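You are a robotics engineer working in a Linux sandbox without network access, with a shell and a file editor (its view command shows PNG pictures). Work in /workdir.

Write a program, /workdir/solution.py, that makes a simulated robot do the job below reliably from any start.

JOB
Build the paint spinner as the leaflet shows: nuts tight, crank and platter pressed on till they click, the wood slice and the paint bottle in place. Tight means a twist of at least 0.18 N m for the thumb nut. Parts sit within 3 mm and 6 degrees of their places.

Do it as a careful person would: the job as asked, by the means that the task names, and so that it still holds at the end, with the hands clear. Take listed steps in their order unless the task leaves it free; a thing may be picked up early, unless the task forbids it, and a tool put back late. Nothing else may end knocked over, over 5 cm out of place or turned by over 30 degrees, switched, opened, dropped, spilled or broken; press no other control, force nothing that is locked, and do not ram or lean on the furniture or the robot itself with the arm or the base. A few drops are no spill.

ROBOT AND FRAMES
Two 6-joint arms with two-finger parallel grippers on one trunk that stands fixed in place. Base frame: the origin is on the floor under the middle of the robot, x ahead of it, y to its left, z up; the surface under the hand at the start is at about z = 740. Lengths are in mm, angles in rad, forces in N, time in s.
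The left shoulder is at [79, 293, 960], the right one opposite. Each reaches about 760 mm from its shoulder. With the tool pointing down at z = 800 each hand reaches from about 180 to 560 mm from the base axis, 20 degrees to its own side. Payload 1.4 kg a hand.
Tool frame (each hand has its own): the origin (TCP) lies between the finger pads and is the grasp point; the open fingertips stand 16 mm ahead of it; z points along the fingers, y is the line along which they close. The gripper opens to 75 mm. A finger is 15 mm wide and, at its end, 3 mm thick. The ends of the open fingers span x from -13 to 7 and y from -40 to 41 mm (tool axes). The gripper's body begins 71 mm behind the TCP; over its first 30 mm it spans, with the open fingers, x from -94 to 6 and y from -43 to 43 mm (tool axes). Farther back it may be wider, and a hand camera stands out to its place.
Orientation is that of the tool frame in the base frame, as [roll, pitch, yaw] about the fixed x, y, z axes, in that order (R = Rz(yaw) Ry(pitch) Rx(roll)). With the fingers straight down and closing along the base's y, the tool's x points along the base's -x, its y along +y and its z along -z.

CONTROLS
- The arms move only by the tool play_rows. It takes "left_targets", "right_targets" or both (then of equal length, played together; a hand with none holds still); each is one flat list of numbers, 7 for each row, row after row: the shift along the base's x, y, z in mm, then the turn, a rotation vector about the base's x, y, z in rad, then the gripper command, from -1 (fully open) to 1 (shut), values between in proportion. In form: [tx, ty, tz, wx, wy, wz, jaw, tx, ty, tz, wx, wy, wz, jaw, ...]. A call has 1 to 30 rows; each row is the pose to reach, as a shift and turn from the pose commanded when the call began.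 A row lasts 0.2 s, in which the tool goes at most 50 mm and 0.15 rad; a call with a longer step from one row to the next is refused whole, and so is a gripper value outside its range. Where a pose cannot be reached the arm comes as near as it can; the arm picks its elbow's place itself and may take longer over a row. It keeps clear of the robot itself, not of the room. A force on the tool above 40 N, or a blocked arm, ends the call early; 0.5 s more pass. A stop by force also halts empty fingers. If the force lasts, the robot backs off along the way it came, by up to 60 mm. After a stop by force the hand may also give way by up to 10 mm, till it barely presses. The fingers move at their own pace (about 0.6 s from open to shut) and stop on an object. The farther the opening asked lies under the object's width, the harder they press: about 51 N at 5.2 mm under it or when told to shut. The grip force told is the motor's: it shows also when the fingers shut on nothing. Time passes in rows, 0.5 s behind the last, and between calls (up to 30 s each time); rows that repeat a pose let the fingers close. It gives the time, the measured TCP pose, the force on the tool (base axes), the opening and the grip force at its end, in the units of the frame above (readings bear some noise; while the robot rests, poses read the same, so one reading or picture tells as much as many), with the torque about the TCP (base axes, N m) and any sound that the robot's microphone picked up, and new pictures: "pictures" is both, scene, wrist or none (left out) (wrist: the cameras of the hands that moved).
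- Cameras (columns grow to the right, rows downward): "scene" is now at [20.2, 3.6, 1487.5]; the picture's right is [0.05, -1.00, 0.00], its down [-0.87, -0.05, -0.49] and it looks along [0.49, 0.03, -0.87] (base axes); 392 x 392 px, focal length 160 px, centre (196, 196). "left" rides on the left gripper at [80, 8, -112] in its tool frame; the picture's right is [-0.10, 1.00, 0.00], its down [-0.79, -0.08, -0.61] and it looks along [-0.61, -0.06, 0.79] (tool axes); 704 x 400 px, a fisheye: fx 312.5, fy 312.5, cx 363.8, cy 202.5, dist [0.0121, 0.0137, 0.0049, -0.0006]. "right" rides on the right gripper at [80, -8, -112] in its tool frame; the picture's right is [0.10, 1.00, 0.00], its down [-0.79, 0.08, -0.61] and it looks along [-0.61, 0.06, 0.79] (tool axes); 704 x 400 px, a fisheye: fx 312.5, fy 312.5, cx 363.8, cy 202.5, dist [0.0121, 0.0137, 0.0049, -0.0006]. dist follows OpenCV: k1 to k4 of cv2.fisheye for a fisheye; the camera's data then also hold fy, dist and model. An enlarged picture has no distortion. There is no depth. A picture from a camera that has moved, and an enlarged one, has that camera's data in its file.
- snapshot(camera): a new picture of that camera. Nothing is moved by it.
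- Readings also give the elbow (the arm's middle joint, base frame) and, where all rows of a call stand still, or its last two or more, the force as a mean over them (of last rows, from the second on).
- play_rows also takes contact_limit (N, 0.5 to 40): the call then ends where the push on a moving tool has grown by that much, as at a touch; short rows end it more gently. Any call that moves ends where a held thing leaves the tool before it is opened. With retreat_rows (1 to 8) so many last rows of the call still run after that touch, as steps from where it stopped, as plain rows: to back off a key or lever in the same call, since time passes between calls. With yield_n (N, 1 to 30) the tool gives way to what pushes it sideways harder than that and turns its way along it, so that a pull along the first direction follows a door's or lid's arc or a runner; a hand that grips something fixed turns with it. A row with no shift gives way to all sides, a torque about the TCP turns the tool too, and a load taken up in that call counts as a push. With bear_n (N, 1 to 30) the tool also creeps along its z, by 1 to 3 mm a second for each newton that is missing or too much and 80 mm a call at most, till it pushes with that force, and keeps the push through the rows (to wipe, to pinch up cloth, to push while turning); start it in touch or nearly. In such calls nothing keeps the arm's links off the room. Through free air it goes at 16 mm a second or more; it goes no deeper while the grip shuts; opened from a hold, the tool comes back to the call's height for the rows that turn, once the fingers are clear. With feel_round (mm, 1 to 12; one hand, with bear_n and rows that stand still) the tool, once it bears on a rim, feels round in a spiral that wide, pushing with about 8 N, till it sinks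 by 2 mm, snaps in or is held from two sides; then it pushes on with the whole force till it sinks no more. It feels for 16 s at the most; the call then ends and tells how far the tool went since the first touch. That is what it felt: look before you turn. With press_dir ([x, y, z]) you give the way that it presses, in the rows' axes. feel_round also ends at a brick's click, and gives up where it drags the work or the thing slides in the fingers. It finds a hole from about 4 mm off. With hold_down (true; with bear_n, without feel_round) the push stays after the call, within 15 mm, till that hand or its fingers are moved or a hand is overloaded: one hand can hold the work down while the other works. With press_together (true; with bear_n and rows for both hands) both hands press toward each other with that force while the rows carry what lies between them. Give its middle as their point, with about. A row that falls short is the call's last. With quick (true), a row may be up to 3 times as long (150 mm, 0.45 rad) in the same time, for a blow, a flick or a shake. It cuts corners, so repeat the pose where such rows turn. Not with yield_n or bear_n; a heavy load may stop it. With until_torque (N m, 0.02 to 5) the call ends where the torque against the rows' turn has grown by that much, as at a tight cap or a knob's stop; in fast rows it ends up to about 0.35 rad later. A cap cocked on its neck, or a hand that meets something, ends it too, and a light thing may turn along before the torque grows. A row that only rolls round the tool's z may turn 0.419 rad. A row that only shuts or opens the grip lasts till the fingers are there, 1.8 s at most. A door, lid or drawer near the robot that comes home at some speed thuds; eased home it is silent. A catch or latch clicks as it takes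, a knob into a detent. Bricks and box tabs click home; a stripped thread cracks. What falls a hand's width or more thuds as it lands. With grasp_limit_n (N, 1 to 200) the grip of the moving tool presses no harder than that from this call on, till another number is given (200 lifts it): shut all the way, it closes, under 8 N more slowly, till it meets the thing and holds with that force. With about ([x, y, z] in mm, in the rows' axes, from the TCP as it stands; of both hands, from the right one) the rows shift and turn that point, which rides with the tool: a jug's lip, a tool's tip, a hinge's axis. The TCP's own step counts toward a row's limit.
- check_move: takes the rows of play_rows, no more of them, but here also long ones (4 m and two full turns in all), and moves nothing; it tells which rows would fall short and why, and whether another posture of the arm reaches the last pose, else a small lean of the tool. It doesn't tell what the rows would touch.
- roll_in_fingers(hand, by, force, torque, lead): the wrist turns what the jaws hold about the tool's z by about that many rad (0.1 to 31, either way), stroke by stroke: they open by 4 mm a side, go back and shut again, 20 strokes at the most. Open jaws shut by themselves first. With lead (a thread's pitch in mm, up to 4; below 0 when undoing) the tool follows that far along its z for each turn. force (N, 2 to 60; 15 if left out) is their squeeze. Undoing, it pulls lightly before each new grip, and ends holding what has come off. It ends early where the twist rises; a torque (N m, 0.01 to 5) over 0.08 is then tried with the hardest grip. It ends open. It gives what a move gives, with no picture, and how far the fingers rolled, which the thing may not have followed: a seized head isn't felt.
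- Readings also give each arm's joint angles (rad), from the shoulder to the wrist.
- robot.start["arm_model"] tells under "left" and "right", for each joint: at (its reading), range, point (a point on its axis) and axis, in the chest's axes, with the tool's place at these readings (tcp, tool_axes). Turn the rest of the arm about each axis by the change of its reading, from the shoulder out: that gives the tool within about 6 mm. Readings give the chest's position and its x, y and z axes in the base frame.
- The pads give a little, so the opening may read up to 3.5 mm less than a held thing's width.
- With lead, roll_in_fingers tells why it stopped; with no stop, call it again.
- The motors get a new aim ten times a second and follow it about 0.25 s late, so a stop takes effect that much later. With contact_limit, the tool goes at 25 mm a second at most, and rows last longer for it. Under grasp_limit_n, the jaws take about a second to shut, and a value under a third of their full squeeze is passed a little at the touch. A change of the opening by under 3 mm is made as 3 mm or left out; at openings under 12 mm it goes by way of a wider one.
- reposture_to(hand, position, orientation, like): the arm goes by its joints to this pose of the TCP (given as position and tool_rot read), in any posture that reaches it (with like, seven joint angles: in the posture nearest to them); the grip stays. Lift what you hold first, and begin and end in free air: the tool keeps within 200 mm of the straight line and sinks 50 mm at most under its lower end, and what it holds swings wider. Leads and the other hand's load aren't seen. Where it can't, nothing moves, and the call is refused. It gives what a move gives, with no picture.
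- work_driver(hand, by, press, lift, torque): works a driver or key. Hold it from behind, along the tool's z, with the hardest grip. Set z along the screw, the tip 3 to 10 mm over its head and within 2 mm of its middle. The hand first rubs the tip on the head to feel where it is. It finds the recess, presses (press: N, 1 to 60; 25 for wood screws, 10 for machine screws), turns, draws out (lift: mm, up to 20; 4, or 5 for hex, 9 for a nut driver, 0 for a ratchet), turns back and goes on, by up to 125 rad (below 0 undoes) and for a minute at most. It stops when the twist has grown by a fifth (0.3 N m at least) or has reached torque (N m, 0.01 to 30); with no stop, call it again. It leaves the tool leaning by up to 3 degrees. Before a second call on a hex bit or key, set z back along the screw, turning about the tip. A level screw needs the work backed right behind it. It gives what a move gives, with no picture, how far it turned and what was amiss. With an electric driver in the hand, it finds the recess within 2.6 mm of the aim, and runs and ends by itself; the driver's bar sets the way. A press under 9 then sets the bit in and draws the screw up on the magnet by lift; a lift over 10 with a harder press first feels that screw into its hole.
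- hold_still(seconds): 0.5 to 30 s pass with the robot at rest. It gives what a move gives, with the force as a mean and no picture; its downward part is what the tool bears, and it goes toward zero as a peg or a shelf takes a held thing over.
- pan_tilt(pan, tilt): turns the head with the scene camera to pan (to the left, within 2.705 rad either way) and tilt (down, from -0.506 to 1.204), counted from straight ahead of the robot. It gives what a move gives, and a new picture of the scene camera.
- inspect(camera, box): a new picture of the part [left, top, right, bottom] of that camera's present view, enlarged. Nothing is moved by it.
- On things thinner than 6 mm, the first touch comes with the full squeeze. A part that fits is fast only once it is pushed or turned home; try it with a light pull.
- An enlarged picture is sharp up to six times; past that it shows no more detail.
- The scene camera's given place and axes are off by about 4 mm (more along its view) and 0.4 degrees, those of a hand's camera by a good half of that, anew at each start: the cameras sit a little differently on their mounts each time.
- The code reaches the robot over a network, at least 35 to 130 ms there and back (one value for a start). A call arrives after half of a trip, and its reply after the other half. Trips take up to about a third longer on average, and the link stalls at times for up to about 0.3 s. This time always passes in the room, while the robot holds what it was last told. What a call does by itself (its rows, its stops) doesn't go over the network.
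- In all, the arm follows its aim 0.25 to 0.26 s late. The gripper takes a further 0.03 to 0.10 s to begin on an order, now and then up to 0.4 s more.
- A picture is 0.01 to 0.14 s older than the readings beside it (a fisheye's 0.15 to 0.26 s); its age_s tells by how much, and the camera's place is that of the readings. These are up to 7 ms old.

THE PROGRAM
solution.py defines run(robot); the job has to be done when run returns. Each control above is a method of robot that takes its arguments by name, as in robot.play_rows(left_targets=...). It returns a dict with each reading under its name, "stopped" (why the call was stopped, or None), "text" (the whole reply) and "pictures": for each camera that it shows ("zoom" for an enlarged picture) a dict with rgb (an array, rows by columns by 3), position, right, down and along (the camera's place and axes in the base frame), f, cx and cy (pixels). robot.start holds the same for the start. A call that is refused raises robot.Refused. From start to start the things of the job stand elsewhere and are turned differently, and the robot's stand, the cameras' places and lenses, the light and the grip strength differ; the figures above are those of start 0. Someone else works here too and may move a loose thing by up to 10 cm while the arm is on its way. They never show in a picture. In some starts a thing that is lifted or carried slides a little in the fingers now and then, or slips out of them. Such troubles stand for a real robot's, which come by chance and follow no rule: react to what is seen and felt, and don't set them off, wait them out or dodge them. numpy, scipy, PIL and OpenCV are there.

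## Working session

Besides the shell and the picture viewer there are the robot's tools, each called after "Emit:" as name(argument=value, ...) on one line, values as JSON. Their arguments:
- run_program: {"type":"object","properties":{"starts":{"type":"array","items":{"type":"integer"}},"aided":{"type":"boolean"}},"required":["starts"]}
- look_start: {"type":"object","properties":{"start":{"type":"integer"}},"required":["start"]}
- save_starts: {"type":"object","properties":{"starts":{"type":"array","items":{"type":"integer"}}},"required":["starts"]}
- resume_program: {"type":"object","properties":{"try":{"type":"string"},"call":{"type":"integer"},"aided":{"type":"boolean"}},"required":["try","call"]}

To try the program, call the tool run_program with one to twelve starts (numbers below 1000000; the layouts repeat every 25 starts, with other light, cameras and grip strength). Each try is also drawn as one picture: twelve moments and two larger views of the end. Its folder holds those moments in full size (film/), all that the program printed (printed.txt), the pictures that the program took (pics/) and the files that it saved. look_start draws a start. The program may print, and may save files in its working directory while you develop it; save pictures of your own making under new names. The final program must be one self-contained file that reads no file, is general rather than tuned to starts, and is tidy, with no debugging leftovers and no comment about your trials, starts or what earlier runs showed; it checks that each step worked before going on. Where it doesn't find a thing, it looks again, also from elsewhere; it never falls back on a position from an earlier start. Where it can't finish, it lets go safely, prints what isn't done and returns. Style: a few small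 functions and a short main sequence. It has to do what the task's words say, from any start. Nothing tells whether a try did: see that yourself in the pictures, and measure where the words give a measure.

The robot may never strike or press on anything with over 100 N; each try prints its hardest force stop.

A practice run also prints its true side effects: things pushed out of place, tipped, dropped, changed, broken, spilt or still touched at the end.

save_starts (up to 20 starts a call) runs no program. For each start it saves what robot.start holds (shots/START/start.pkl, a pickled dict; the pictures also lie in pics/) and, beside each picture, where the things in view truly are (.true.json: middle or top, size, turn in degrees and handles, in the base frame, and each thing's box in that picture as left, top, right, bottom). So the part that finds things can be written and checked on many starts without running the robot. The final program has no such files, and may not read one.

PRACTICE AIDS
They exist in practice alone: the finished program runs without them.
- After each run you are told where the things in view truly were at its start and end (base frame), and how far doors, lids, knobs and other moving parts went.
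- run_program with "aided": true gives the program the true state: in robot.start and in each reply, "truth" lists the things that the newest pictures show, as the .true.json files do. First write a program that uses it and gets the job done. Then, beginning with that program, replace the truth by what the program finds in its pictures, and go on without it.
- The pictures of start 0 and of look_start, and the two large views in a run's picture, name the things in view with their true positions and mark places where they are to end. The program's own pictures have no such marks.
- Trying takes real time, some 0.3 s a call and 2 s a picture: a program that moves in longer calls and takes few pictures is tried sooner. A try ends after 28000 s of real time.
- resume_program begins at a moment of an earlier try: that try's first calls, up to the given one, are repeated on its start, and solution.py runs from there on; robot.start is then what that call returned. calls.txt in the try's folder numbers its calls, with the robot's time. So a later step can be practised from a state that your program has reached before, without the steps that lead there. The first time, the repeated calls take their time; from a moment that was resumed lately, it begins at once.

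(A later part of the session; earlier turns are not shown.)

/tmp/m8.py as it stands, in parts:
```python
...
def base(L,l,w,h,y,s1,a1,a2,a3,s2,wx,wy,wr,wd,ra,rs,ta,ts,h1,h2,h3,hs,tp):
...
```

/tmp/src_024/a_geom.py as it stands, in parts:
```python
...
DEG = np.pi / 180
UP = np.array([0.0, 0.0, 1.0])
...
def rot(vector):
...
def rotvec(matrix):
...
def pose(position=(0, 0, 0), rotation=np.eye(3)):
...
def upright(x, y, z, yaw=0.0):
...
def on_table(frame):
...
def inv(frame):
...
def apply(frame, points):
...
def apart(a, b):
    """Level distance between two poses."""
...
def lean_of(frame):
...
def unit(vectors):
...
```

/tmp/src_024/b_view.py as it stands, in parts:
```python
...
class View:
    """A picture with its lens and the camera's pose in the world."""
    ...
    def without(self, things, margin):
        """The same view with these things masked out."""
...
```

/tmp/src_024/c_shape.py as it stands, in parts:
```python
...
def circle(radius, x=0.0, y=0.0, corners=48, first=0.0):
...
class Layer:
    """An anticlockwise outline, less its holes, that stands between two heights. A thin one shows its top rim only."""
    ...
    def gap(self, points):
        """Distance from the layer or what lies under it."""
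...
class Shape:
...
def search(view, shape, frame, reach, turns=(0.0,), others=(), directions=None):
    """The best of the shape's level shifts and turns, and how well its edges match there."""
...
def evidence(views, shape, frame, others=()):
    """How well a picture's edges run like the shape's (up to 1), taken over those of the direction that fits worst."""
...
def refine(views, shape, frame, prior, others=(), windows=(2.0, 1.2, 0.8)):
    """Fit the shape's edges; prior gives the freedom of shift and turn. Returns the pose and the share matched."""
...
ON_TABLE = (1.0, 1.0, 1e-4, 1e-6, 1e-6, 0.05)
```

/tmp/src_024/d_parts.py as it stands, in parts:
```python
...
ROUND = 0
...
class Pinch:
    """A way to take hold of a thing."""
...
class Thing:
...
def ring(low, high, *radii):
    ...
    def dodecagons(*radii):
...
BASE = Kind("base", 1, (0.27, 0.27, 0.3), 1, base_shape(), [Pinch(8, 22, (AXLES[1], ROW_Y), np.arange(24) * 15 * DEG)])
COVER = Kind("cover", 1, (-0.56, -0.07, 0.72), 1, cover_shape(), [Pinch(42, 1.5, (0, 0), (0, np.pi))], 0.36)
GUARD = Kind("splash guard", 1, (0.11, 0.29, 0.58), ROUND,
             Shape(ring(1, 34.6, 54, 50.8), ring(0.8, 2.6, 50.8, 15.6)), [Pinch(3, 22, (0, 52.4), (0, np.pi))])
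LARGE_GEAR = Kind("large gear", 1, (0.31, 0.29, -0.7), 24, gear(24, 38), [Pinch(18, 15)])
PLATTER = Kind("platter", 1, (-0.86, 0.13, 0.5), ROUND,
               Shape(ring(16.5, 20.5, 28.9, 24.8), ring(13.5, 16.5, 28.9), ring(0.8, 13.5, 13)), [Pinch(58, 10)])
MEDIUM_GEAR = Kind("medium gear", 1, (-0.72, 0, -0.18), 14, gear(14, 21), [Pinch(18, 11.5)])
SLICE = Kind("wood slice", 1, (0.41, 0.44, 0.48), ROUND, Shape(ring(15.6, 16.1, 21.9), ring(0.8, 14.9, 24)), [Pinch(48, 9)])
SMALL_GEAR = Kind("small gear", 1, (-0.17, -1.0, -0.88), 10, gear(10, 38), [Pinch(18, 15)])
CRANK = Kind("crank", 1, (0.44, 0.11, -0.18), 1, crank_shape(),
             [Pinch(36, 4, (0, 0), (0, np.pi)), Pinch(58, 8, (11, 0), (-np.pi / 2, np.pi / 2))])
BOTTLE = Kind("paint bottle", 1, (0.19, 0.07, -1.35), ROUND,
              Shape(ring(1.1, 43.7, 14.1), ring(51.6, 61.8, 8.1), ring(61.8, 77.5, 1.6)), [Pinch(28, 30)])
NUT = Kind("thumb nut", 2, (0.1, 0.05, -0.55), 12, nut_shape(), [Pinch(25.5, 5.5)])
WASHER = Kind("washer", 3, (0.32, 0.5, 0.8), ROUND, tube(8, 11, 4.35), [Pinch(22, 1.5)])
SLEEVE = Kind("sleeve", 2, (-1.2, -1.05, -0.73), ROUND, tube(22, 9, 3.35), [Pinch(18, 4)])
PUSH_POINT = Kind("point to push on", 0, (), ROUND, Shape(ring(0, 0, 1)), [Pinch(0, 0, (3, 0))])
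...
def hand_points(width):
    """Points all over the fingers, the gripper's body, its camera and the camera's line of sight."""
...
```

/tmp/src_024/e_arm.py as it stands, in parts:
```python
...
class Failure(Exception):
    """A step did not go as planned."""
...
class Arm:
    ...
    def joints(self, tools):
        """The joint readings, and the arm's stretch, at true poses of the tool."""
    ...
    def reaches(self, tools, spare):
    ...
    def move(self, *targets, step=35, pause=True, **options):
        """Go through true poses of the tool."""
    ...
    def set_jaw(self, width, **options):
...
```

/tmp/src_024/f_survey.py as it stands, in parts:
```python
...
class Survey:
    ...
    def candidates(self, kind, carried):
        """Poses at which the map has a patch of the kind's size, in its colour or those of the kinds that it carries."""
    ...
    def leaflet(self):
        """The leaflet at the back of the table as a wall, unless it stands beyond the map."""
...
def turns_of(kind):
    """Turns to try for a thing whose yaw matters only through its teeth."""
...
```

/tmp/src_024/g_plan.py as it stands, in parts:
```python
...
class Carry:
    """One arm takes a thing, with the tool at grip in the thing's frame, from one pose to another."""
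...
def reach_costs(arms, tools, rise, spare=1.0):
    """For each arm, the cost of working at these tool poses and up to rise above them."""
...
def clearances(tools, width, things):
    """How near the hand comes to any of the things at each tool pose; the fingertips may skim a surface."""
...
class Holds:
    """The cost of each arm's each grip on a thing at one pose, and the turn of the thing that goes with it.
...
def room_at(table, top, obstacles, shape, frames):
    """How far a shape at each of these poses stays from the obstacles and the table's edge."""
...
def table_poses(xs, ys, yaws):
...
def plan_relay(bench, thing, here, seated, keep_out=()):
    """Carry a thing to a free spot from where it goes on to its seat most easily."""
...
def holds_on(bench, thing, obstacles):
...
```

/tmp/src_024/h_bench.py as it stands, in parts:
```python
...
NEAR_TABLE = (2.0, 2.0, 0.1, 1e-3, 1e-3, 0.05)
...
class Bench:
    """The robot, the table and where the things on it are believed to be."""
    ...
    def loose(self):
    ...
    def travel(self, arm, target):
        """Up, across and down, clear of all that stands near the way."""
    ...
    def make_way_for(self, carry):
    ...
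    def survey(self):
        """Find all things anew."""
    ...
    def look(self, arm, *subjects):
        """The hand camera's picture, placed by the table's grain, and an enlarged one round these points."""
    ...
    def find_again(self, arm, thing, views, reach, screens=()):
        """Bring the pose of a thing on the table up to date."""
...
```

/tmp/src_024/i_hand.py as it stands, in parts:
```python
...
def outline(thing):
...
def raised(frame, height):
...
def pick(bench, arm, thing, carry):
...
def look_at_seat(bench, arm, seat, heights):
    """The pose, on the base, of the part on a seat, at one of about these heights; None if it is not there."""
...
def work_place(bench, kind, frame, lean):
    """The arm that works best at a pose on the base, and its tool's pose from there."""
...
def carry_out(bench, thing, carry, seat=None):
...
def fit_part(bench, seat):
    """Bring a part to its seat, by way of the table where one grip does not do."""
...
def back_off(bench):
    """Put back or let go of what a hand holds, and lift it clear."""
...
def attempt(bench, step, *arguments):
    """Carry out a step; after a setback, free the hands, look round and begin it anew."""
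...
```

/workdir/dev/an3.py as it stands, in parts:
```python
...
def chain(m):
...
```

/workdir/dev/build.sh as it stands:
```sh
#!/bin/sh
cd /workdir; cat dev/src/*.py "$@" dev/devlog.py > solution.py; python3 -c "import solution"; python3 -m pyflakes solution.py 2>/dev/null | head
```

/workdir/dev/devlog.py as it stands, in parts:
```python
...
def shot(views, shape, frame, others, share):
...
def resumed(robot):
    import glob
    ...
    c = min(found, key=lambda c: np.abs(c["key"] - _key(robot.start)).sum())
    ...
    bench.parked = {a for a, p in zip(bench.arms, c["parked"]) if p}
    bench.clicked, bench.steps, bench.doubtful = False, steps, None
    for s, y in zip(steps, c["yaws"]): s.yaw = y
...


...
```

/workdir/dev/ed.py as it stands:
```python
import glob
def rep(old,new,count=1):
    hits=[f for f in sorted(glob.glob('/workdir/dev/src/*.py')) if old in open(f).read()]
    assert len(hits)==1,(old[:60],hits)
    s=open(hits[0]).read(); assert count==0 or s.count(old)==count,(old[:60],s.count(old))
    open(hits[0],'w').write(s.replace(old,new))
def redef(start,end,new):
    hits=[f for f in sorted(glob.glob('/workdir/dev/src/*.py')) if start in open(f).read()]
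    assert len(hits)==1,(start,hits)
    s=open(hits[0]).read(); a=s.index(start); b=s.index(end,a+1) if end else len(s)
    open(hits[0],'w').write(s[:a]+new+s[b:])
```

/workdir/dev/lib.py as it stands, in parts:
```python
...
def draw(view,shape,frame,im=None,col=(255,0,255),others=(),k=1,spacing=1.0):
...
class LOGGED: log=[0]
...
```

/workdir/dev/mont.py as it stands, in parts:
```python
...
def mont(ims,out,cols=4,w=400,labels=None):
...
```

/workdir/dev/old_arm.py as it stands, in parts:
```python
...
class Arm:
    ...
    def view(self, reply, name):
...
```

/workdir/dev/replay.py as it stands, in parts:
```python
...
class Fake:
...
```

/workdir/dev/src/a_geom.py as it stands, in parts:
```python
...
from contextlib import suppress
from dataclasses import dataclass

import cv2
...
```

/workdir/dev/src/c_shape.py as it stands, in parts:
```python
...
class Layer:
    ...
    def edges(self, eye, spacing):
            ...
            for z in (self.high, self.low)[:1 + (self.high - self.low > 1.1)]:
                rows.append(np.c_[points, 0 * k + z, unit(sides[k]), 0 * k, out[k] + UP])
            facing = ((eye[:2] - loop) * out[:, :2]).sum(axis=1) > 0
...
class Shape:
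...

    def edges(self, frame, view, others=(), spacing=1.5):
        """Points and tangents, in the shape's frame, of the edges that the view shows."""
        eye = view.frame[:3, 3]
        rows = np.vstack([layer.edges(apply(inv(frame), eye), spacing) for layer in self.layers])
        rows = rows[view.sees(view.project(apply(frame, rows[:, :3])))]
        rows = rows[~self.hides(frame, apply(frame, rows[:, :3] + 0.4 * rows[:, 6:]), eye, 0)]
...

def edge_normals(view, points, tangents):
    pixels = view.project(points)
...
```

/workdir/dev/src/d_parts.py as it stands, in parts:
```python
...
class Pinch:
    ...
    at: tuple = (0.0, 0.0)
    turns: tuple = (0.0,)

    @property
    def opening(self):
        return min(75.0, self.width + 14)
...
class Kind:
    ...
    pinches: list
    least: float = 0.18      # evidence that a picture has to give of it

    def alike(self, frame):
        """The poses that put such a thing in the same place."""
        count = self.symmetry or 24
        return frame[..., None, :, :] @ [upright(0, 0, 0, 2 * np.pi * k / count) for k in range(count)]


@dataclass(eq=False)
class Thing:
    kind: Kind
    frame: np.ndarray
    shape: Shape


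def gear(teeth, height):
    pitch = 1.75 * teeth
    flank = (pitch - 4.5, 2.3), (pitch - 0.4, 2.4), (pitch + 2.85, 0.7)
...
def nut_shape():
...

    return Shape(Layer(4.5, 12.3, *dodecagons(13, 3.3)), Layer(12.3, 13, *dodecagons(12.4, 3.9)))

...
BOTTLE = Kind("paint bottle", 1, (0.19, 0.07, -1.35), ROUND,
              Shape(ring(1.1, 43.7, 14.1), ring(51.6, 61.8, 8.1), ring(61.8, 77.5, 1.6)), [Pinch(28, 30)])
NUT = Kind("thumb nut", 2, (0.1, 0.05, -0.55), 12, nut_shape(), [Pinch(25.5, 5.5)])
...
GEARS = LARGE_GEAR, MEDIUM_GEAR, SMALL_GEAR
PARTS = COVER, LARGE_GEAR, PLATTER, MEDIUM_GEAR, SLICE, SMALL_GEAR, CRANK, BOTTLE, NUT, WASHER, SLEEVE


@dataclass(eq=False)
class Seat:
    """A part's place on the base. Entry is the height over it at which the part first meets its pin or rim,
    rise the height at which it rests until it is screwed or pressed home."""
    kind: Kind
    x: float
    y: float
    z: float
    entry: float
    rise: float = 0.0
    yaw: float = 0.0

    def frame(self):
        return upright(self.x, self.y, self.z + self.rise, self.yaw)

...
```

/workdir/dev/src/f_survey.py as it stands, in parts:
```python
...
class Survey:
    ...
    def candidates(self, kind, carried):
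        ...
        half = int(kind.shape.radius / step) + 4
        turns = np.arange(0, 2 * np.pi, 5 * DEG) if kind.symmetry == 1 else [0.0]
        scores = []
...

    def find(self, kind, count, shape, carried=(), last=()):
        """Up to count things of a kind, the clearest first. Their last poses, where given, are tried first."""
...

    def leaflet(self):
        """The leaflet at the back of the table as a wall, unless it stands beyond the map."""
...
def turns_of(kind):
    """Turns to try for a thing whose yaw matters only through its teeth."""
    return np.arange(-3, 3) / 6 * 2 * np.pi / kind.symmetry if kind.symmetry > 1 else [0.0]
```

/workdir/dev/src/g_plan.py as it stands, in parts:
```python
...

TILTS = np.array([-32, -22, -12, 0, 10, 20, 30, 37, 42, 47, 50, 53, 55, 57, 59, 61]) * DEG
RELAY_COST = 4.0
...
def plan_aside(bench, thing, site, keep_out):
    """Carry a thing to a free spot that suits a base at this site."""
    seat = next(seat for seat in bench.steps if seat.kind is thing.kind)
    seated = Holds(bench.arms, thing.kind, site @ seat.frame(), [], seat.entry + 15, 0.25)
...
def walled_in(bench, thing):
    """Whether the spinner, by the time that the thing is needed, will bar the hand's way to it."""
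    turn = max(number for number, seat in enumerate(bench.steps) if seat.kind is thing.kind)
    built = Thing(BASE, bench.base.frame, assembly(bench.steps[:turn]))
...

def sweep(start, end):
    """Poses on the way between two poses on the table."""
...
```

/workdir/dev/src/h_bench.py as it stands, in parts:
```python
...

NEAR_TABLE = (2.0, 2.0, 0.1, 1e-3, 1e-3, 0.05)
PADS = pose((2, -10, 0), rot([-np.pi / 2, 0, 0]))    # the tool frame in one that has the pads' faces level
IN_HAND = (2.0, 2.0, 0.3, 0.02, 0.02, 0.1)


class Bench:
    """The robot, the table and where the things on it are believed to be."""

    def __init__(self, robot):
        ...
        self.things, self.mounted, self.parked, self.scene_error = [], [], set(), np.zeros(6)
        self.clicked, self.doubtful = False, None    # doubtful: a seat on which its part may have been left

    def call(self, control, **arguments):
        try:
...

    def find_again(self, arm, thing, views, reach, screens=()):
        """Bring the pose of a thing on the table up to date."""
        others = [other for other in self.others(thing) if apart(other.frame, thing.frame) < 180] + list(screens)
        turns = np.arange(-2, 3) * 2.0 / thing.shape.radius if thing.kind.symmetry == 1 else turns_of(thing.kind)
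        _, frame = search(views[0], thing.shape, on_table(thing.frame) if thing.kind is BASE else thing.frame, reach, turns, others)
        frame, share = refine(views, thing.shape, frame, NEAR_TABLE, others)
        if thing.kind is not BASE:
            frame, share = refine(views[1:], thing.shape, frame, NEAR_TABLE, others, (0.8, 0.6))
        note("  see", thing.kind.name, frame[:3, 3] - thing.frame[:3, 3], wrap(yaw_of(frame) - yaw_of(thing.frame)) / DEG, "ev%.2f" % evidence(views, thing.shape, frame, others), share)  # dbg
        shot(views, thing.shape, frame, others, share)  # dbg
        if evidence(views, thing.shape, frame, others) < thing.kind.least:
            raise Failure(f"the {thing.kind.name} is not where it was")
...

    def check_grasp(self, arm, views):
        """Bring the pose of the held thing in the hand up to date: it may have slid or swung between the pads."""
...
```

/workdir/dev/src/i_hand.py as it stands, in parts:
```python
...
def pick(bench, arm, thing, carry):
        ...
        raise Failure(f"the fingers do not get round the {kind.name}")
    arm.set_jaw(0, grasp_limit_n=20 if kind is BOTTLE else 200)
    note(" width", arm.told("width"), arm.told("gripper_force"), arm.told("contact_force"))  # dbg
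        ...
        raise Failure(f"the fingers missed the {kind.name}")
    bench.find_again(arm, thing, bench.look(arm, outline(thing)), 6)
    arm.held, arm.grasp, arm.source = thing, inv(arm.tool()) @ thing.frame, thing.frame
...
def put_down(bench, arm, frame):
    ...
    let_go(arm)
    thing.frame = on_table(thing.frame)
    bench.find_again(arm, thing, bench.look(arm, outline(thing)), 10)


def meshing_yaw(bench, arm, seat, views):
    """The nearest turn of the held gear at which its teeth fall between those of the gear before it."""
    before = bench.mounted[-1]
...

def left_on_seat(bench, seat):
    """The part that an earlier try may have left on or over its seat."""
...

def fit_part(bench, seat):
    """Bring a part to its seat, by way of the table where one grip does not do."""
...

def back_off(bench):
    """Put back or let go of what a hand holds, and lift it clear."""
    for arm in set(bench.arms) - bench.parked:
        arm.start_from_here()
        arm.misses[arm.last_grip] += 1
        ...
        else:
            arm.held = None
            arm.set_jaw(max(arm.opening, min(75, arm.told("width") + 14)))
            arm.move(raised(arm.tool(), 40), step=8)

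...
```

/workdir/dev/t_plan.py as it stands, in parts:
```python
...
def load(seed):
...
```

View /tmp/o.png

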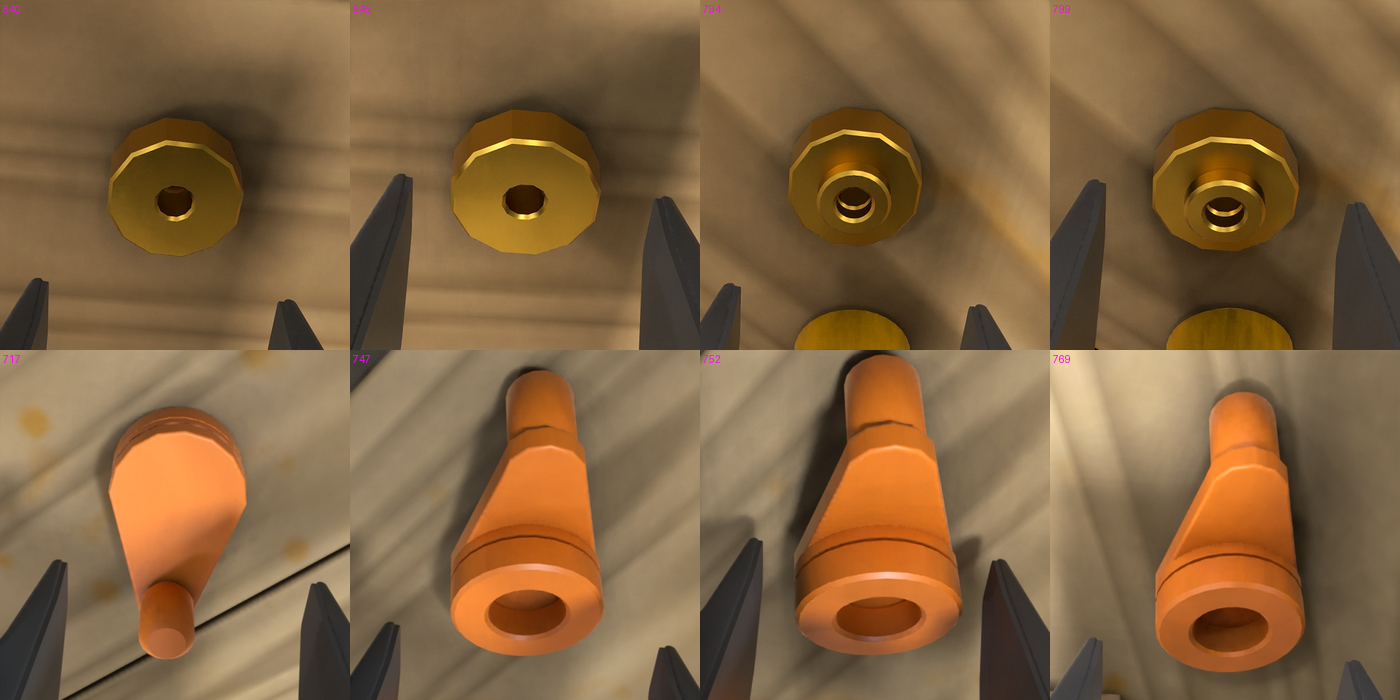

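```bash
cd /workdir; cat > /tmp/e.py <<'E'
exec(open('dev/ed.py').read())
rep("from dataclasses import dataclass\n","from dataclasses import dataclass, field, replace\n")
rep("""                rows.append(np.c_[points, 0 * k + z, unit(sides[k]), 0 * k, out[k] + UP])""",
"""                rows.append(np.c_[points, 0 * k + z, unit(sides[k]), 0 * k, out[k] + UP * np.sign(eye[2] - z)])""")
rep("""    def edges(self, frame, view, others=(), spacing=1.5):
        \"\"\"Points and tangents, in the shape's frame, of the edges that the view shows.\"\"\"
        eye = view.frame[:3, 3]
        rows = np.vstack([layer.edges(apply(inv(frame), eye), spacing) for layer in self.layers])
""","""    def all_edges(self, eye, spacing):
        return np.vstack([layer.edges(eye, spacing) for layer in self.layers])

    def edges(self, frame, view, others=(), spacing=1.5):
        \"\"\"Points and tangents, in the shape's frame, of the edges that the view shows.\"\"\"
        eye = view.frame[:3, 3]
        rows = self.all_edges(apply(inv(frame), eye), spacing)
""")
rep("""def edge_normals(view, points, tangents):""",'''class Tipped(Shape):
    """A shape that has been turned and now rests on another side. Rest is its pose over the middle of that side."""

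    def __init__(self, shape, turn):
        hull = shape.hull @ turn.T
        self.whole, self.rest = shape, pose(-(hull.min(axis=0) + hull.max(axis=0) * [1, 1, 0]) / [2, 2, 1], turn)
        pieces = [np.float32(apply(self.rest, layer.hull)) for layer in shape.layers]
        super().__init__(*(Layer(piece[:, 2].min(), piece[:, 2].max(), cv2.convexHull(piece[:, :2].copy())[:, 0])
                           for piece in pieces))

    def hides(self, frame, points, eye, margin):
        points, eye = apply(inv(frame @ self.rest), points), apply(inv(frame @ self.rest), eye)
        rays, span = unit(eye - points), np.linalg.norm(self.whole.hull, axis=1).max()
        along = np.maximum(-(points * rays).sum(axis=1, keepdims=True) - span, 0) + np.arange(0, 2 * span, 0.8)
        way = points[:, None] + along[..., None] * rays[:, None]
        return np.any([(layer.gap(way) < margin) & (way[..., 2] > layer.low) for layer in self.whole.layers], axis=(0, 2))

    def all_edges(self, eye, spacing):
        rows = self.whole.all_edges(apply(inv(self.rest), eye), spacing).reshape(-1, 3, 3) @ self.rest[:3, :3].T
        rows[:, 0] += self.rest[:3, 3]
        return rows.reshape(-1, 9)


def edge_normals(view, points, tangents):''')
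rep("""    turns: tuple = (0.0,)

    @property""","""    turns: tuple = (0.0,)
    squeeze: float = 200.0

    @property""")
rep("""    least: float = 0.18      # evidence that a picture has to give of it

""",'''    least: float = 0.18      # evidence that a picture has to give of it
    falls: list = field(default_factory=list)    # the same part as it lies when it has fallen over

    def __post_init__(self):
        self.part = self

    def may_fall(self, angle, width, point, symmetry=1, spin=0, shape=None):
        """Add a way to lie: spun about its axis and tipped over by angles in degrees. It is then pinched
        across this point of it, from the side of its top."""
        tipped = Tipped(shape or self.shape, rot([0, angle * DEG, 0]) @ rot(UP * spin * DEG))
        x, y, z = apply(tipped.rest, point)
        pinches = [Pinch(width, max(1.5, z - 6), (x + ahead, y), (turn,), self.pinches[0].squeeze)
                   for turn, ahead in ((0, 10), (np.pi, 0))]
        self.falls.append(replace(self, symmetry=symmetry, shape=tipped, pinches=pinches, falls=[]))
        self.falls[-1].part = self

''')
rep("""Layer(12.3, 13, *dodecagons(12.4, 3.9)))""","""Layer(12.3, 13, *dodecagons(12.4, 3.9)), ring(0.5, 4.5, 6.5, 3.5))""")
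rep("[Pinch(28, 30)])","[Pinch(28, 30, squeeze=20)])")
rep("grasp_limit_n=20 if kind is BOTTLE else 200","grasp_limit_n=carry.pinch.squeeze")
rep("""PARTS = COVER, LARGE_GEAR, PLATTER, MEDIUM_GEAR, SLICE, SMALL_GEAR, CRANK, BOTTLE, NUT, WASHER, SLEEVE
""","""PARTS = COVER, LARGE_GEAR, PLATTER, MEDIUM_GEAR, SLICE, SMALL_GEAR, CRANK, BOTTLE, NUT, WASHER, SLEEVE

WHOLE_CRANK = Shape(CRANK.shape.layers[0], ring(0.8, 12.5, 17.9, 9), Layer(19.5, 36, circle(7.4, 31.5)), CRANK.shape.layers[-1])
WASHER.may_fall(90, 22, (0, 0, 3), 2)
SLEEVE.may_fall(90, 18, (0, 0, 9), 2)
SLICE.may_fall(90, 48, (0, 0, 7), 2)
BOTTLE.may_fall(90, 28, (0, 0, 26))
NUT.may_fall(90, 25.5, (0, 0, 5.5))
NUT.may_fall(180, 25.5, (3, 0, 7), 12)
SMALL_GEAR.may_fall(111, 18, (0, 0, 24), spin=18)
MEDIUM_GEAR.may_fall(180, 53, (3, 0, 8), 14)
PLATTER.may_fall(180, 58, (3, 0, 15), ROUND)
PLATTER.may_fall(40, 58, (0, 0, 16))
CRANK.may_fall(150, 36, (-3, 0, 10), spin=180, shape=WHOLE_CRANK)
CRANK.may_fall(90, 14.8, (31.5, 0, 24), spin=71, shape=WHOLE_CRANK)
CRANK.may_fall(90, 14.8, (31.5, 0, 24), spin=-71, shape=WHOLE_CRANK)
""")
# survey
rep("turns = np.arange(0, 2 * np.pi, 5 * DEG) if kind.symmetry == 1 else [0.0]","turns = np.arange(0, 2 * np.pi, 5 * DEG) if kind.symmetry in (1, 2) else [0.0]")
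redef("    def find(self, kind, count, shape, carried=(), last=()):","    def leaflet(self):",'''    def sightings(self, kind, shape, carried, last):
        """Where the map shows this shape, and how clearly. The last poses, where given, are tried first."""
        step, turns = 2.5 / shape.radius, all_turns(kind) if kind.part is not kind else turns_of(kind)
        if kind in (BASE, COVER, CRANK):
            span = 22 if carried else 13 if kind is CRANK else 6
            turns = [flip + turn * step for flip in (0, np.pi) for turn in range(-span, span + 1)]
        patches = itertools.islice(self.candidates(kind, carried), 25 if kind.part is kind else 6)
        for frame, colour in itertools.chain([(frame, None) for frame in last], patches):
            scope = (8, np.arange(-2, 3) * step) if colour is None else (32 if carried else 9, turns)
            score, frame = search(self.table.view, shape, frame, *scope, directions=self.directions)
            frame, share = refine([self.table.view], shape, frame, ON_TABLE)
            if min(score, share) > 0.35:
                yield score + share + 0.5 * (colour or 0) + (kind is BASE and score > 0.45), Thing(kind, frame, shape)

    def find(self, kind, count, shape, carried=(), last=()):
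        """Up to count things of a kind, the clearest first: upright ones or, failing these, fallen ones."""
        found = []
        searches = [self.sightings(kind, shape, carried, last), *(self.sightings(fall, fall.shape, (), ()) for fall in kind.falls)]
        for entry in itertools.chain(*searches) if count else ():
            note("   sighting", entry[1].kind.name, lean_of(getattr(entry[1].shape, "rest", np.eye(4))) / DEG, entry[1].frame[:2, 3], entry[0]) if entry[1].kind.part is not entry[1].kind else 0  # dbg
            found.append(entry)
            found = [(score, thing) for score, thing in found
                     if not any(more > score and apart(other.frame, thing.frame) < thing.shape.radius for more, other in found)]
            if sum(score > 1.35 and thing.kind is kind for score, thing in found) >= count:
                break
        things = [thing for _, thing in sorted(found, key=lambda entry: -entry[0])[:count]]
        self.unclaimed &= self.table.view.without(things, 2).free > 0
        return things

''')
rep("""    return np.arange(-3, 3) / 6 * 2 * np.pi / kind.symmetry if kind.symmetry > 1 else [0.0]
""",'''    return np.arange(-3, 3) / 6 * 2 * np.pi / kind.symmetry if kind.symmetry > 2 else [0.0]


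def all_turns(kind):
    return np.arange(0, 2 * np.pi / kind.symmetry, 2.5 / kind.shape.radius) if kind.symmetry in (1, 2) else turns_of(kind)
''')
rep("turns = np.arange(-2, 3) * 2.0 / thing.shape.radius if thing.kind.symmetry == 1 else turns_of(thing.kind)","turns = np.arange(-2, 3) * 2.0 / thing.shape.radius if thing.kind.symmetry in (1, 2) else turns_of(thing.kind)")
# planning
rep("seat = next(seat for seat in bench.steps if seat.kind is thing.kind)","seat = next(seat for seat in bench.steps if seat.kind is thing.kind.part)")
rep("for number, seat in enumerate(bench.steps) if seat.kind is thing.kind)","for number, seat in enumerate(bench.steps) if seat.kind is thing.kind.part)")
rep("TILTS = np.array([-32, -22,","TILTS = np.array([-32, -22,")
rep("""def sweep(start, end):""",'''def plan_tumble(bench, thing):
    """Carry a fallen part to a free spot, turned about the line between the fingers as near upright as the hand can."""
    here, rest, others = holds_on(bench, thing, bench.things), thing.shape.rest, bench.others(thing)
    spots = table_poses(np.arange(200, 600, 40), np.arange(-520, 521, 40), np.arange(12) * 30 * DEG)
    room = room_at(bench.table, bench.top, others, thing.shape, spots)
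    spots, extra = spots[room > 25], 100 / room[room > 25]
    extra += np.linalg.norm(spots[:, :2, 3] - thing.frame[:2, 3], axis=1) / 500
    carries = []
    for k in np.flatnonzero(np.isfinite(here.costs.min(axis=0))):
        for angle in np.arange(lean_of(rest), min(lean_of(rest) - 20 * DEG, 65 * DEG), -2 * DEG):
            end = pose(rotation=rot([0, -angle, 0]))
            end[2, 3] = -apply(end @ rest, thing.shape.whole.hull)[:, 2].min()
            if apply(end @ here.grips[k], hand_points(here.pinches[k].opening))[:, 2].min() > 1:
                costs = reach_costs(bench.arms, spots @ end @ here.grips[k], 30) + here.costs[:, k, None] + extra
                costs += (lean_of(rest) - angle) / (3 * DEG)
                carries += [Carry(costs[side, n], bench.arms[side], (thing.kind, k), here.pinches[k], here.grips[k],
                                  here.frames[side, k], spots[n] @ end)
                            for side in (0, 1) for n in np.argsort(costs[side])[:60]]
                break
    return next((carry for carry in sorted(carries, key=lambda carry: carry.cost)
                 if clearances((carry.end @ carry.grip)[None], carry.pinch.opening, others)[0] > 8), Carry(np.inf))


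def sweep(start, end):''')
# bench
rep("""    def find_again(self, arm, thing, views, reach, screens=()):
        \"\"\"Bring the pose of a thing on the table up to date.\"\"\"
""","""    def find_again(self, arm, thing, views, reach, screens=(), felt=False):
        \"\"\"Bring the pose of a thing on the table up to date. One that is felt in the fingers needs no evidence.\"\"\"
""")
rep("        if evidence(views, thing.shape, frame, others) < thing.kind.least:","        if not felt and evidence(views, thing.shape, frame, others) < thing.kind.least:")
rep("bench.look(arm, outline(thing)), 6)","bench.look(arm, outline(thing)), 6, felt=True)")
rep("""    def check_grasp(self, arm, views):""",'''    def tell_side(self, thing, views):
        """Find out on which of its sides a part rests; False where the pictures do not show it at all."""
        others, fits = [other for other in self.others(thing) if apart(other.frame, thing.frame) < 180], []
        for kind in thing.kind.part, *thing.kind.part.falls:
            for turns in filter(len, np.array_split(all_turns(kind), 4)):
                _, frame = search(views[0], kind.shape, on_table(thing.frame), 6 + kind.shape.radius // 3, turns, others)
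                frame, _ = refine(views, kind.shape, frame, NEAR_TABLE, others)
                frame, share = refine(views[1:], kind.shape, frame, NEAR_TABLE, others, (0.8, 0.6))
                fits.append((share + evidence(views[1:], kind.shape, frame, others), kind, frame))
        score, thing.kind, thing.frame = max(fits, key=lambda fit: fit[0])
        thing.shape = thing.kind.shape
        note(" SIDE", thing.kind.name, thing.frame[:2, 3], [thing.kind.part, *thing.kind.part.falls].index(thing.kind), np.array([max(f[0] for f in fits if f[1] is k) for k in (thing.kind.part, *thing.kind.part.falls)]) * 100)  # dbg
        shot(views, thing.shape, thing.frame, others, score)  # dbg
        return score > 0.7

    def check_grasp(self, arm, views):''')
rep("""        self.clicked, self.doubtful = False, None    # doubtful: a seat on which its part may have been left
""","""        self.clicked, self.doubtful = False, None    # doubtful: a seat on which its part may have been left
        self.dropped = set()
""")
rep("""    thing.frame = on_table(thing.frame)
    bench.find_again(arm, thing, bench.look(arm, outline(thing)), 10)
""","""    thing.frame = on_table(thing.frame)
    if thing.kind.part is thing.kind:
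        bench.find_again(arm, thing, bench.look(arm, outline(thing)), 10)
    else:
        thing.shape = Shape(ring(0, max(thing.shape.height, thing.kind.part.shape.height), 60))
""")
redef("def left_on_seat(bench, seat):","def fit_part(bench, seat):",'''def look_down_on(bench, top):
    """Bring a hand's camera over a pose that is given on the base."""
    arm, tip = work_place(bench, PUSH_POINT, top, 0.25)
    arm.opening = 75
    bench.travel(arm, raised(bench.base.frame @ top @ tip, 15))
    return arm


def left_on_seat(bench, seat):
    """The part that an earlier try may have left on or over its seat."""
    height = max(seat.z + seat.entry + seat.kind.shape.height, bench.base.shape.height)
    arm = look_down_on(bench, upright(seat.x, seat.y, height))
    frame = look_at_seat(bench, arm, seat, np.arange(0, seat.entry + 2, 2.5))
    return None if frame is None else Thing(seat.kind, bench.base.frame @ frame, seat.kind.shape)


def has_fallen(bench, thing):
    """Whether a part lies on another side than its underside. One that was dropped or seems to is seen from close by."""
    if thing.kind.part is thing.kind and not (thing.kind.falls and thing.kind in bench.dropped):
        return False
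    arm = look_down_on(bench, inv(bench.base.frame) @ raised(on_table(thing.frame), thing.kind.part.shape.height + 10))
    if not bench.tell_side(thing, bench.look(arm, outline(thing))):
        bench.things.remove(thing)
        return False
    return thing.kind.part is not thing.kind


def stand_up(bench):
    """Turn the fallen parts upright again, by up to a quarter turn at a time."""
    for _ in range(5):
        thing = next((thing for thing in bench.loose() if has_fallen(bench, thing)), None)
        if thing is None:
            return
        bench.dropped.add(thing.kind.part)
        carry_out(bench, thing, plan_tumble(bench, thing))
        bench.survey()
    raise Failure(f"the {thing.kind.name} does not stay upright")


''')
rep("""        else:
            arm.held = None
            arm.set_jaw(max""","""        else:
            bench.dropped |= {arm.held.kind.part} if arm.held else set()
            arm.held = None
            arm.set_jaw(max""")
rep("""                back_off(bench)
                bench.survey()
""","""                back_off(bench)
                bench.survey()
                stand_up(bench)
""")
E
python3 /tmp/e.py; sed -i 's/bench.clicked, bench.steps, bench.doubtful = False, steps, None/bench.clicked, bench.steps, bench.doubtful, bench.dropped = False, steps, None, set()/' dev/devlog.py; dev/build.sh
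cat > /tmp/a.py <<'E'
exec(open('dev/sv.py').read())
def note(*a): print(*a)
ims=[]
for run,call,kind,xy in (('runs/024_start197',640,NUT,(313,-386)),('runs/024_start197',794,NUT,(498,-429)),('runs/023_start163',717,CRANK,(322,-306)),('runs/023_start163',747,CRANK,(288.5,-273.5))):
    F=Fake(run); S=pickle.load(open(run+'/shots.pkl','rb'))
    out,frame,_=[s for s in S if s[0][1][0]==call][0]
    views=[]
    for c,fr,_ in out:
        v=View(F.pic(c)); v.frame=fr; views.append(v)
    B=Bench.__new__(Bench); th=Thing(kind,frame,kind.shape); B.things=[th]
    t=time.time(); B.tell_side(th,views); print(time.time()-t)
    f2,sh=refine(views[1:],th.shape,th.frame,(3,3,3,.1,.1,.1),(),(2,1.5,1,.8,.6)); print(sh,(inv(th.frame)@f2)[:3,3],rotvec((inv(th.frame)@f2)[:3,:3])/DEG)
    ims.append(draw(views[1],th.shape,th.frame))
mont(ims,'/tmp/o.png',2,600,list('abcd'))
E
python3 /tmp/a.py
```

```text
 SIDE thumb nut [ 313.19 -385.94] 0 [151.73  57.41  78.67]
2.7000510692596436
0.8985233747779356 [-0.33 -0.04  0.54] [ 0.06 -0.04  0.13]
 SIDE thumb nut [ 501.07 -431.42] 2 [107.46  63.82 131.23]
2.5962209701538086
0.7176366996020164 [-0.46 -0.06  0.62] [-0.29  1.   -0.66]
 SIDE crank [ 322.71 -305.82] 0 [129.52  43.93  35.02  40.24]
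31.247396230697632
0.7095145464742307 [ 0.05 -0.07 -0.14] [-0.43 -0.02 -0.17]
 SIDE crank [ 278.38 -262.62] 1 [62.74 75.3  41.03 44.81]
31.85493040084839
0.6414594218522427 [-2.52  1.67 -2.57] [ 4.87  4.88 -0.65]
```

View /tmp/o.png

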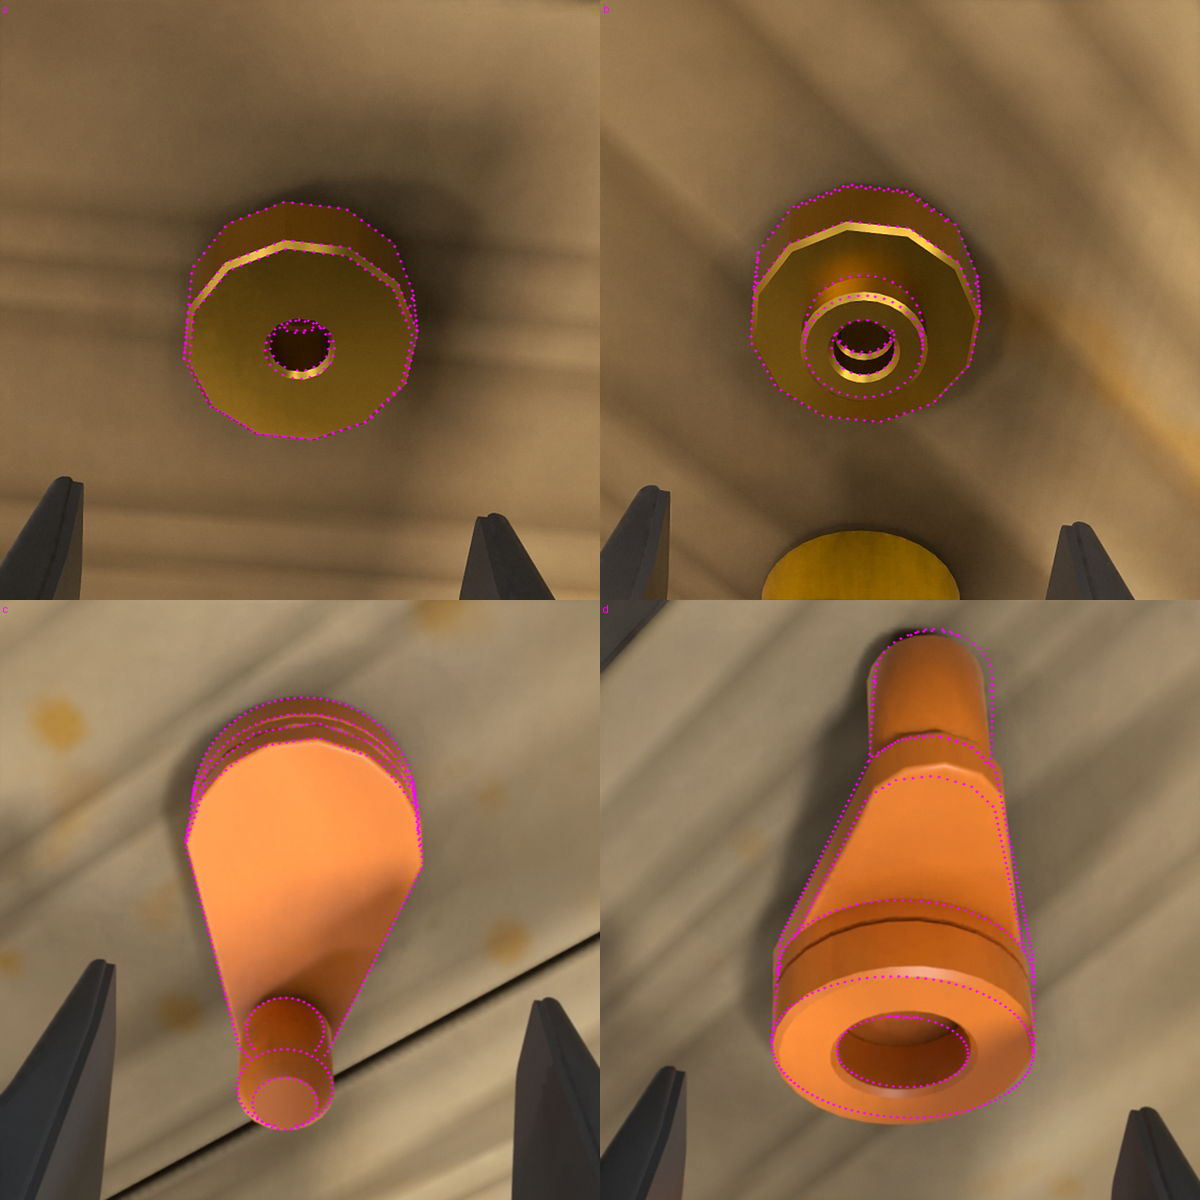

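```bash
cd /workdir; cat > /tmp/e.py <<'E'
exec(open('dev/ed.py').read())
rep("CRANK.may_fall(150,","CRANK.may_fall(155,")
rep("ring(0.8, 12.5, 17.9, 9), Layer(19.5, 36, circle(7.4, 31.5)), CRANK.shape.layers[-1])","ring(0.8, 9, 17.9, 8.9), ring(9, 12.5, 17.5), Layer(19.5, 36, circle(7.4, 31.5)), CRANK.shape.layers[-1])")
rep("""NEAR_TABLE = (2.0, 2.0, 0.1, 1e-3, 1e-3, 0.05)
""","""NEAR_TABLE = (2.0, 2.0, 0.1, 1e-3, 1e-3, 0.05)
LYING = (2.0, 2.0, 0.3, 0.01, 0.01, 0.05)
""")
rep("""        frame, share = refine(views, thing.shape, frame, NEAR_TABLE, others)
        if thing.kind is not BASE:
            frame, share = refine(views[1:], thing.shape, frame, NEAR_TABLE, others, (0.8, 0.6))
""","""        frame, share = fit_on_table(views, thing.kind, thing.shape, frame, others)
""")
rep("""                frame, _ = refine(views, kind.shape, frame, NEAR_TABLE, others)
                frame, share = refine(views[1:], kind.shape, frame, NEAR_TABLE, others, (0.8, 0.6))
""","""                frame, share = fit_on_table(views, kind, kind.shape, frame, others)
""")
rep("""

class Bench:""",'''

def fit_on_table(views, kind, shape, frame, others):
    freedom = LYING if kind.fallen else NEAR_TABLE
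    frame, share = refine(views, shape, frame, freedom, others)
    return (frame, share) if kind is BASE else refine(views[1:], shape, frame, freedom, others, (0.8, 0.6))


class Bench:''')
rep("""        self.part = self

""","""        self.part, self.fallen = self, isinstance(self.shape, Tipped)

""")
rep("all_turns(kind) if kind.part is not kind else turns_of(kind)","all_turns(kind)")
rep("25 if kind.part is kind else 6","6 if kind.fallen else 25")
rep("if entry[1].kind.part is not entry[1].kind else 0","if entry[1].kind.fallen else 0")
rep("""    if thing.kind.part is thing.kind:
        bench.find_again(arm, thing, bench.look(arm, outline(thing)), 10)
    else:
        thing.shape = Shape(ring(0, max(thing.shape.height, thing.kind.part.shape.height), 60))
""","""    if thing.kind.fallen:
        thing.shape = Shape(ring(0, max(thing.shape.height, thing.kind.part.shape.height), 60))
    else:
        bench.find_again(arm, thing, bench.look(arm, outline(thing)), 10)
""")
rep("if thing.kind.part is thing.kind and not (thing.kind.falls and thing.kind in bench.dropped):","if not (thing.kind.fallen or thing.kind.falls and thing.kind in bench.dropped):")
rep("    return thing.kind.part is not thing.kind\n","    return thing.kind.fallen\n")
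E
python3 /tmp/e.py
cat > dev/exp9.py <<'E'

NAMES = {SLEEVE: "sleeve", NUT: "nut", CRANK: "crank", BOTTLE: "bottle", SMALL_GEAR: "small gear", PLATTER: "platter", SLICE: "slice", WASHER: "washer", MEDIUM_GEAR: "medium gear", LARGE_GEAR: "large gear", GUARD: "guard"}
def truth_of(kind):
    r = [e[2] for e in LOGGED.log if e[0] == "pan_tilt"][-1]
    return [(t["centre"], t["tilt"]) for t in r.get("truth", []) if NAMES[kind] in t["name"]]

def drop(bench, kind, rng):
    thing = min((t for t in bench.things if t.kind is kind), key=lambda t: t.frame[0, 3])
    carry = plan_relay(bench, thing, holds_on(bench, thing, bench.things), Holds(bench.arms, kind, upright(380, 0, 800), []), [Thing(None, t.frame, Shape(ring(0, 1, t.shape.radius + 35))) for t in bench.others(thing) if t.kind])
    arm = carry.arm
    bench.make_way_for(carry)
    pick(bench, arm, thing, carry)
    for _ in range(200):
        a = rng.uniform(0, 7); turn = rot(np.array([np.cos(a), np.sin(a), 0]) * rng.uniform(*ANGLES) * DEG)
        f = raised(carry.end, rng.uniform(35, 75)); f[:3, :3] = turn @ f[:3, :3]
        tool = f @ inv(arm.grasp)
        if arm.reaches(tool, 1) and abs(arm.joints(tool)[0][4]) < 1.1 and abs(arm.joints(tool)[0][5]) < 1.8 and apply(tool, hand_points(75))[:, 2].min() > 752: break
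    bench.travel(arm, raised(carry.end, 60) @ inv(arm.grasp))
    arm.move(tool)
    with suppress(Failure): arm.set_jaw(75)
    bench.call("hold_still", seconds=2)
    note("DROPPED", kind.name, lean_of(f) / DEG, f[:3, 3])

ANGLES = (45, 80)
def build(bench):
    attempt(bench, Bench.calibrate)
    rng = np.random.default_rng(int(bench.base.frame[0, 3]))
    for kind in TEST:
        try: drop(bench, kind, rng)
        except Failure as e: note("DROP FAILED", e)
        for k in range(3):
            try:
                back_off(bench); bench.survey()
                first = truth_of(kind); note("TRUTH", kind.name, first)
                stand_up(bench)
                note("RESULT", kind.name, k, first, "->", truth_of(kind)); print(kind.name, k, [t for _, t in first], "->", [t for _, t in truth_of(kind)])
                break
            except Failure as e:
                note("SETBACK", e); print(kind.name, str(e)[:70])
        bench.dropped.clear()
TEST = [SLEEVE, NUT, BOTTLE, CRANK, SMALL_GEAR, PLATTER]
E
dev/build.sh dev/exp9.py; python3 /tmp/a.py
```

```text
 SIDE thumb nut [ 313.19 -385.94] 0 [151.73  60.5  102.12]
2.8788483142852783
0.8985233747779356 [-0.33 -0.04  0.54] [ 0.06 -0.04  0.13]
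 SIDE thumb nut [ 501.01 -431.47] 2 [107.46  67.2  132.02]
2.701115369796753
0.7245000508197877 [-0.35 -0.06  0.46] [-0.36  0.8  -0.41]
 SIDE crank [ 322.71 -305.82] 0 [129.52  56.48  34.7   31.63]
36.377763509750366
0.7095145464742307 [ 0.05 -0.07 -0.14] [-0.43 -0.02 -0.17]
 SIDE crank [ 278.23 -264.45] 1 [ 62.74 131.97  46.47  48.48]
37.81978631019592
0.6444593554578197 [0.05 0.08 0.09] [ 0.13 -0.05  0.12]
```

Emit:
run_program(starts=[0,6], aided=true)

```text
start 0: the program ran to its end; ended at 565 s after 322 calls; force stops 0; side effects: spin sleeve0 on the floor; picture: runs/025_start0/film.png
truly, at the start (base frame, mm): spinner base middle [520.0, 37.0, 770.0], turned 61.0 degrees; thick washer middle [249.0, 21.0, 744.0], turned 109.0 degrees; large gear middle [464.0, 450.0, 759.0], turned -47.0 degrees; thick washer middle [631.0, 250.0, 744.0], turned -103.0 degrees; medium gear middle [490.0, 245.0, 750.0], turned -15.0 degrees; thick washer middle [662.0, 420.0, 744.0], turned 92.0 degrees; small gear middle [319.0, 221.0, 759.0], turned -11.0 degrees; spacer sleeve middle [245.0, 187.0, 751.0], turned 36.0 degrees; spacer sleeve middle [390.0, 352.0, 751.0], turned -115.0 degrees; gear cover middle [327.0, 42.0, 746.0], turned -97.0 degrees; splash guard middle [458.0, -355.0, 757.0], turned -13.0 degrees; bare wood slice middle [469.0, -168.0, 748.0], turned -17.0 degrees; paint dropper bottle middle [379.0, -237.0, 779.0], turned 15.0 degrees; thumb nut middle [310.0, -211.0, 746.0], turned -124.0 degrees; thumb nut middle [278.0, -296.0, 746.0], turned 29.0 degrees; crank middle [555.0, -209.0, 759.0], turned 112.0 degrees
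truly, at the end (base frame, mm): spinner base middle [520.0, 37.0, 770.0], turned 61.0 degrees; large gear middle [464.0, 450.0, 759.0], turned -47.0 degrees; medium gear middle [490.0, 245.0, 750.0], turned -15.0 degrees; small gear middle [328.0, 286.0, 759.0], turned -8.0 degrees; spacer sleeve middle [390.0, 352.0, 751.0], turned -115.0 degrees; gear cover middle [327.0, 42.0, 746.0], turned -97.0 degrees; splash guard middle [462.0, -353.0, 757.0], turned -15.0 degrees; bare wood slice middle [469.0, -168.0, 748.0], turned -17.0 degrees; paint dropper bottle middle [348.0, -510.0, 779.0], turned 71.0 degrees; thumb nut middle [310.0, -211.0, 746.0], turned -124.0 degrees; thumb nut middle [311.0, -332.0, 746.0], turned 87.0 degrees; crank middle [293.0, -424.0, 759.0], turned 4.0 degrees; platter middle [461.0, -508.0, 750.0], turned 58.0 degrees
sleeve 0 [0, 0] -> [0, 0]
thumb nut 0 [0, 0] -> [0, 0]
paint bottle 0 [90] -> [0]
crank 0 [0] -> [0]
small gear 0 [0] -> [0]
platter 0 [0] -> [0]
The paint spinner is built.
real time 672, cpu 259, rss 409

start 6: the program ran to its end; ended at 1224 s after 509 calls; force stops 0; side effects: none; picture: runs/025_start6/film.png
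truly, at the start (base frame, mm): spinner base middle [519.0, 122.0, 770.0], turned -101.0 degrees; thick washer middle [337.0, 445.0, 744.0], turned -79.0 degrees; large gear middle [702.0, 288.0, 759.0], turned -173.0 degrees; thick washer middle [286.0, 34.0, 744.0], turned 4.0 degrees; medium gear middle [416.0, 441.0, 750.0], turned 118.0 degrees; thick washer middle [338.0, 190.0, 744.0], turned 136.0 degrees; small gear middle [576.0, 366.0, 759.0], turned -25.0 degrees; spacer sleeve middle [270.0, 285.0, 751.0], turned 122.0 degrees; spacer sleeve middle [356.0, 302.0, 751.0], turned -59.0 degrees; gear cover middle [360.0, -26.0, 746.0], turned 94.0 degrees; splash guard middle [523.0, -155.0, 757.0], turned -90.0 degrees; bare wood slice middle [627.0, -353.0, 748.0], turned 60.0 degrees; paint dropper bottle middle [457.0, -403.0, 779.0], turned 66.0 degrees; thumb nut middle [478.0, -246.0, 746.0], turned 89.0 degrees; thumb nut middle [427.0, -212.0, 746.0], turned 166.0 degrees; crank middle [360.0, -334.0, 759.0], turned -54.0 degrees
truly, at the end (base frame, mm): spinner base middle [519.0, 122.0, 770.0], turned -101.0 degrees; large gear middle [702.0, 288.0, 759.0], turned -173.0 degrees; medium gear middle [416.0, 441.0, 750.0], turned 118.0 degrees; small gear middle [592.0, 477.0, 755.0], turned 161.0 degrees; spacer sleeve middle [561.0, 526.0, 751.0], turned 157.0 degrees; gear cover middle [360.0, -26.0, 746.0], turned 94.0 degrees; splash guard middle [523.0, -155.0, 757.0], turned -90.0 degrees; bare wood slice middle [627.0, -353.0, 748.0], turned 60.0 degrees; paint dropper bottle middle [516.0, -442.0, 779.0], turned -153.0 degrees; thumb nut middle [478.0, -246.0, 746.0], turned 89.0 degrees; thumb nut middle [358.0, -483.0, 746.0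], turned 142.0 degrees; crank middle [379.0, -276.0, 754.0], turned 48.0 degrees; platter middle [263.0, -391.0, 750.0], turned 8.0 degrees
sleeve stopped in row 7 (left hand): the held thing left the tool; the comman
sleeve 1 [90, 0] -> [0, 0]
thumb nut 0 [0] -> [0]
paint bottle 0 [90] -> [0]
crank no arm can take the crank there
crank no arm can take the crank there
crank no arm can take the crank there
small gear no arm can take the crank there
small gear no arm can take the crank there
small gear no arm can take the crank there
platter no arm can take the crank there
platter no arm can take the crank there
platter no arm can take the crank there
The paint spinner is built.
real time 2131, cpu 1436, rss 406
```

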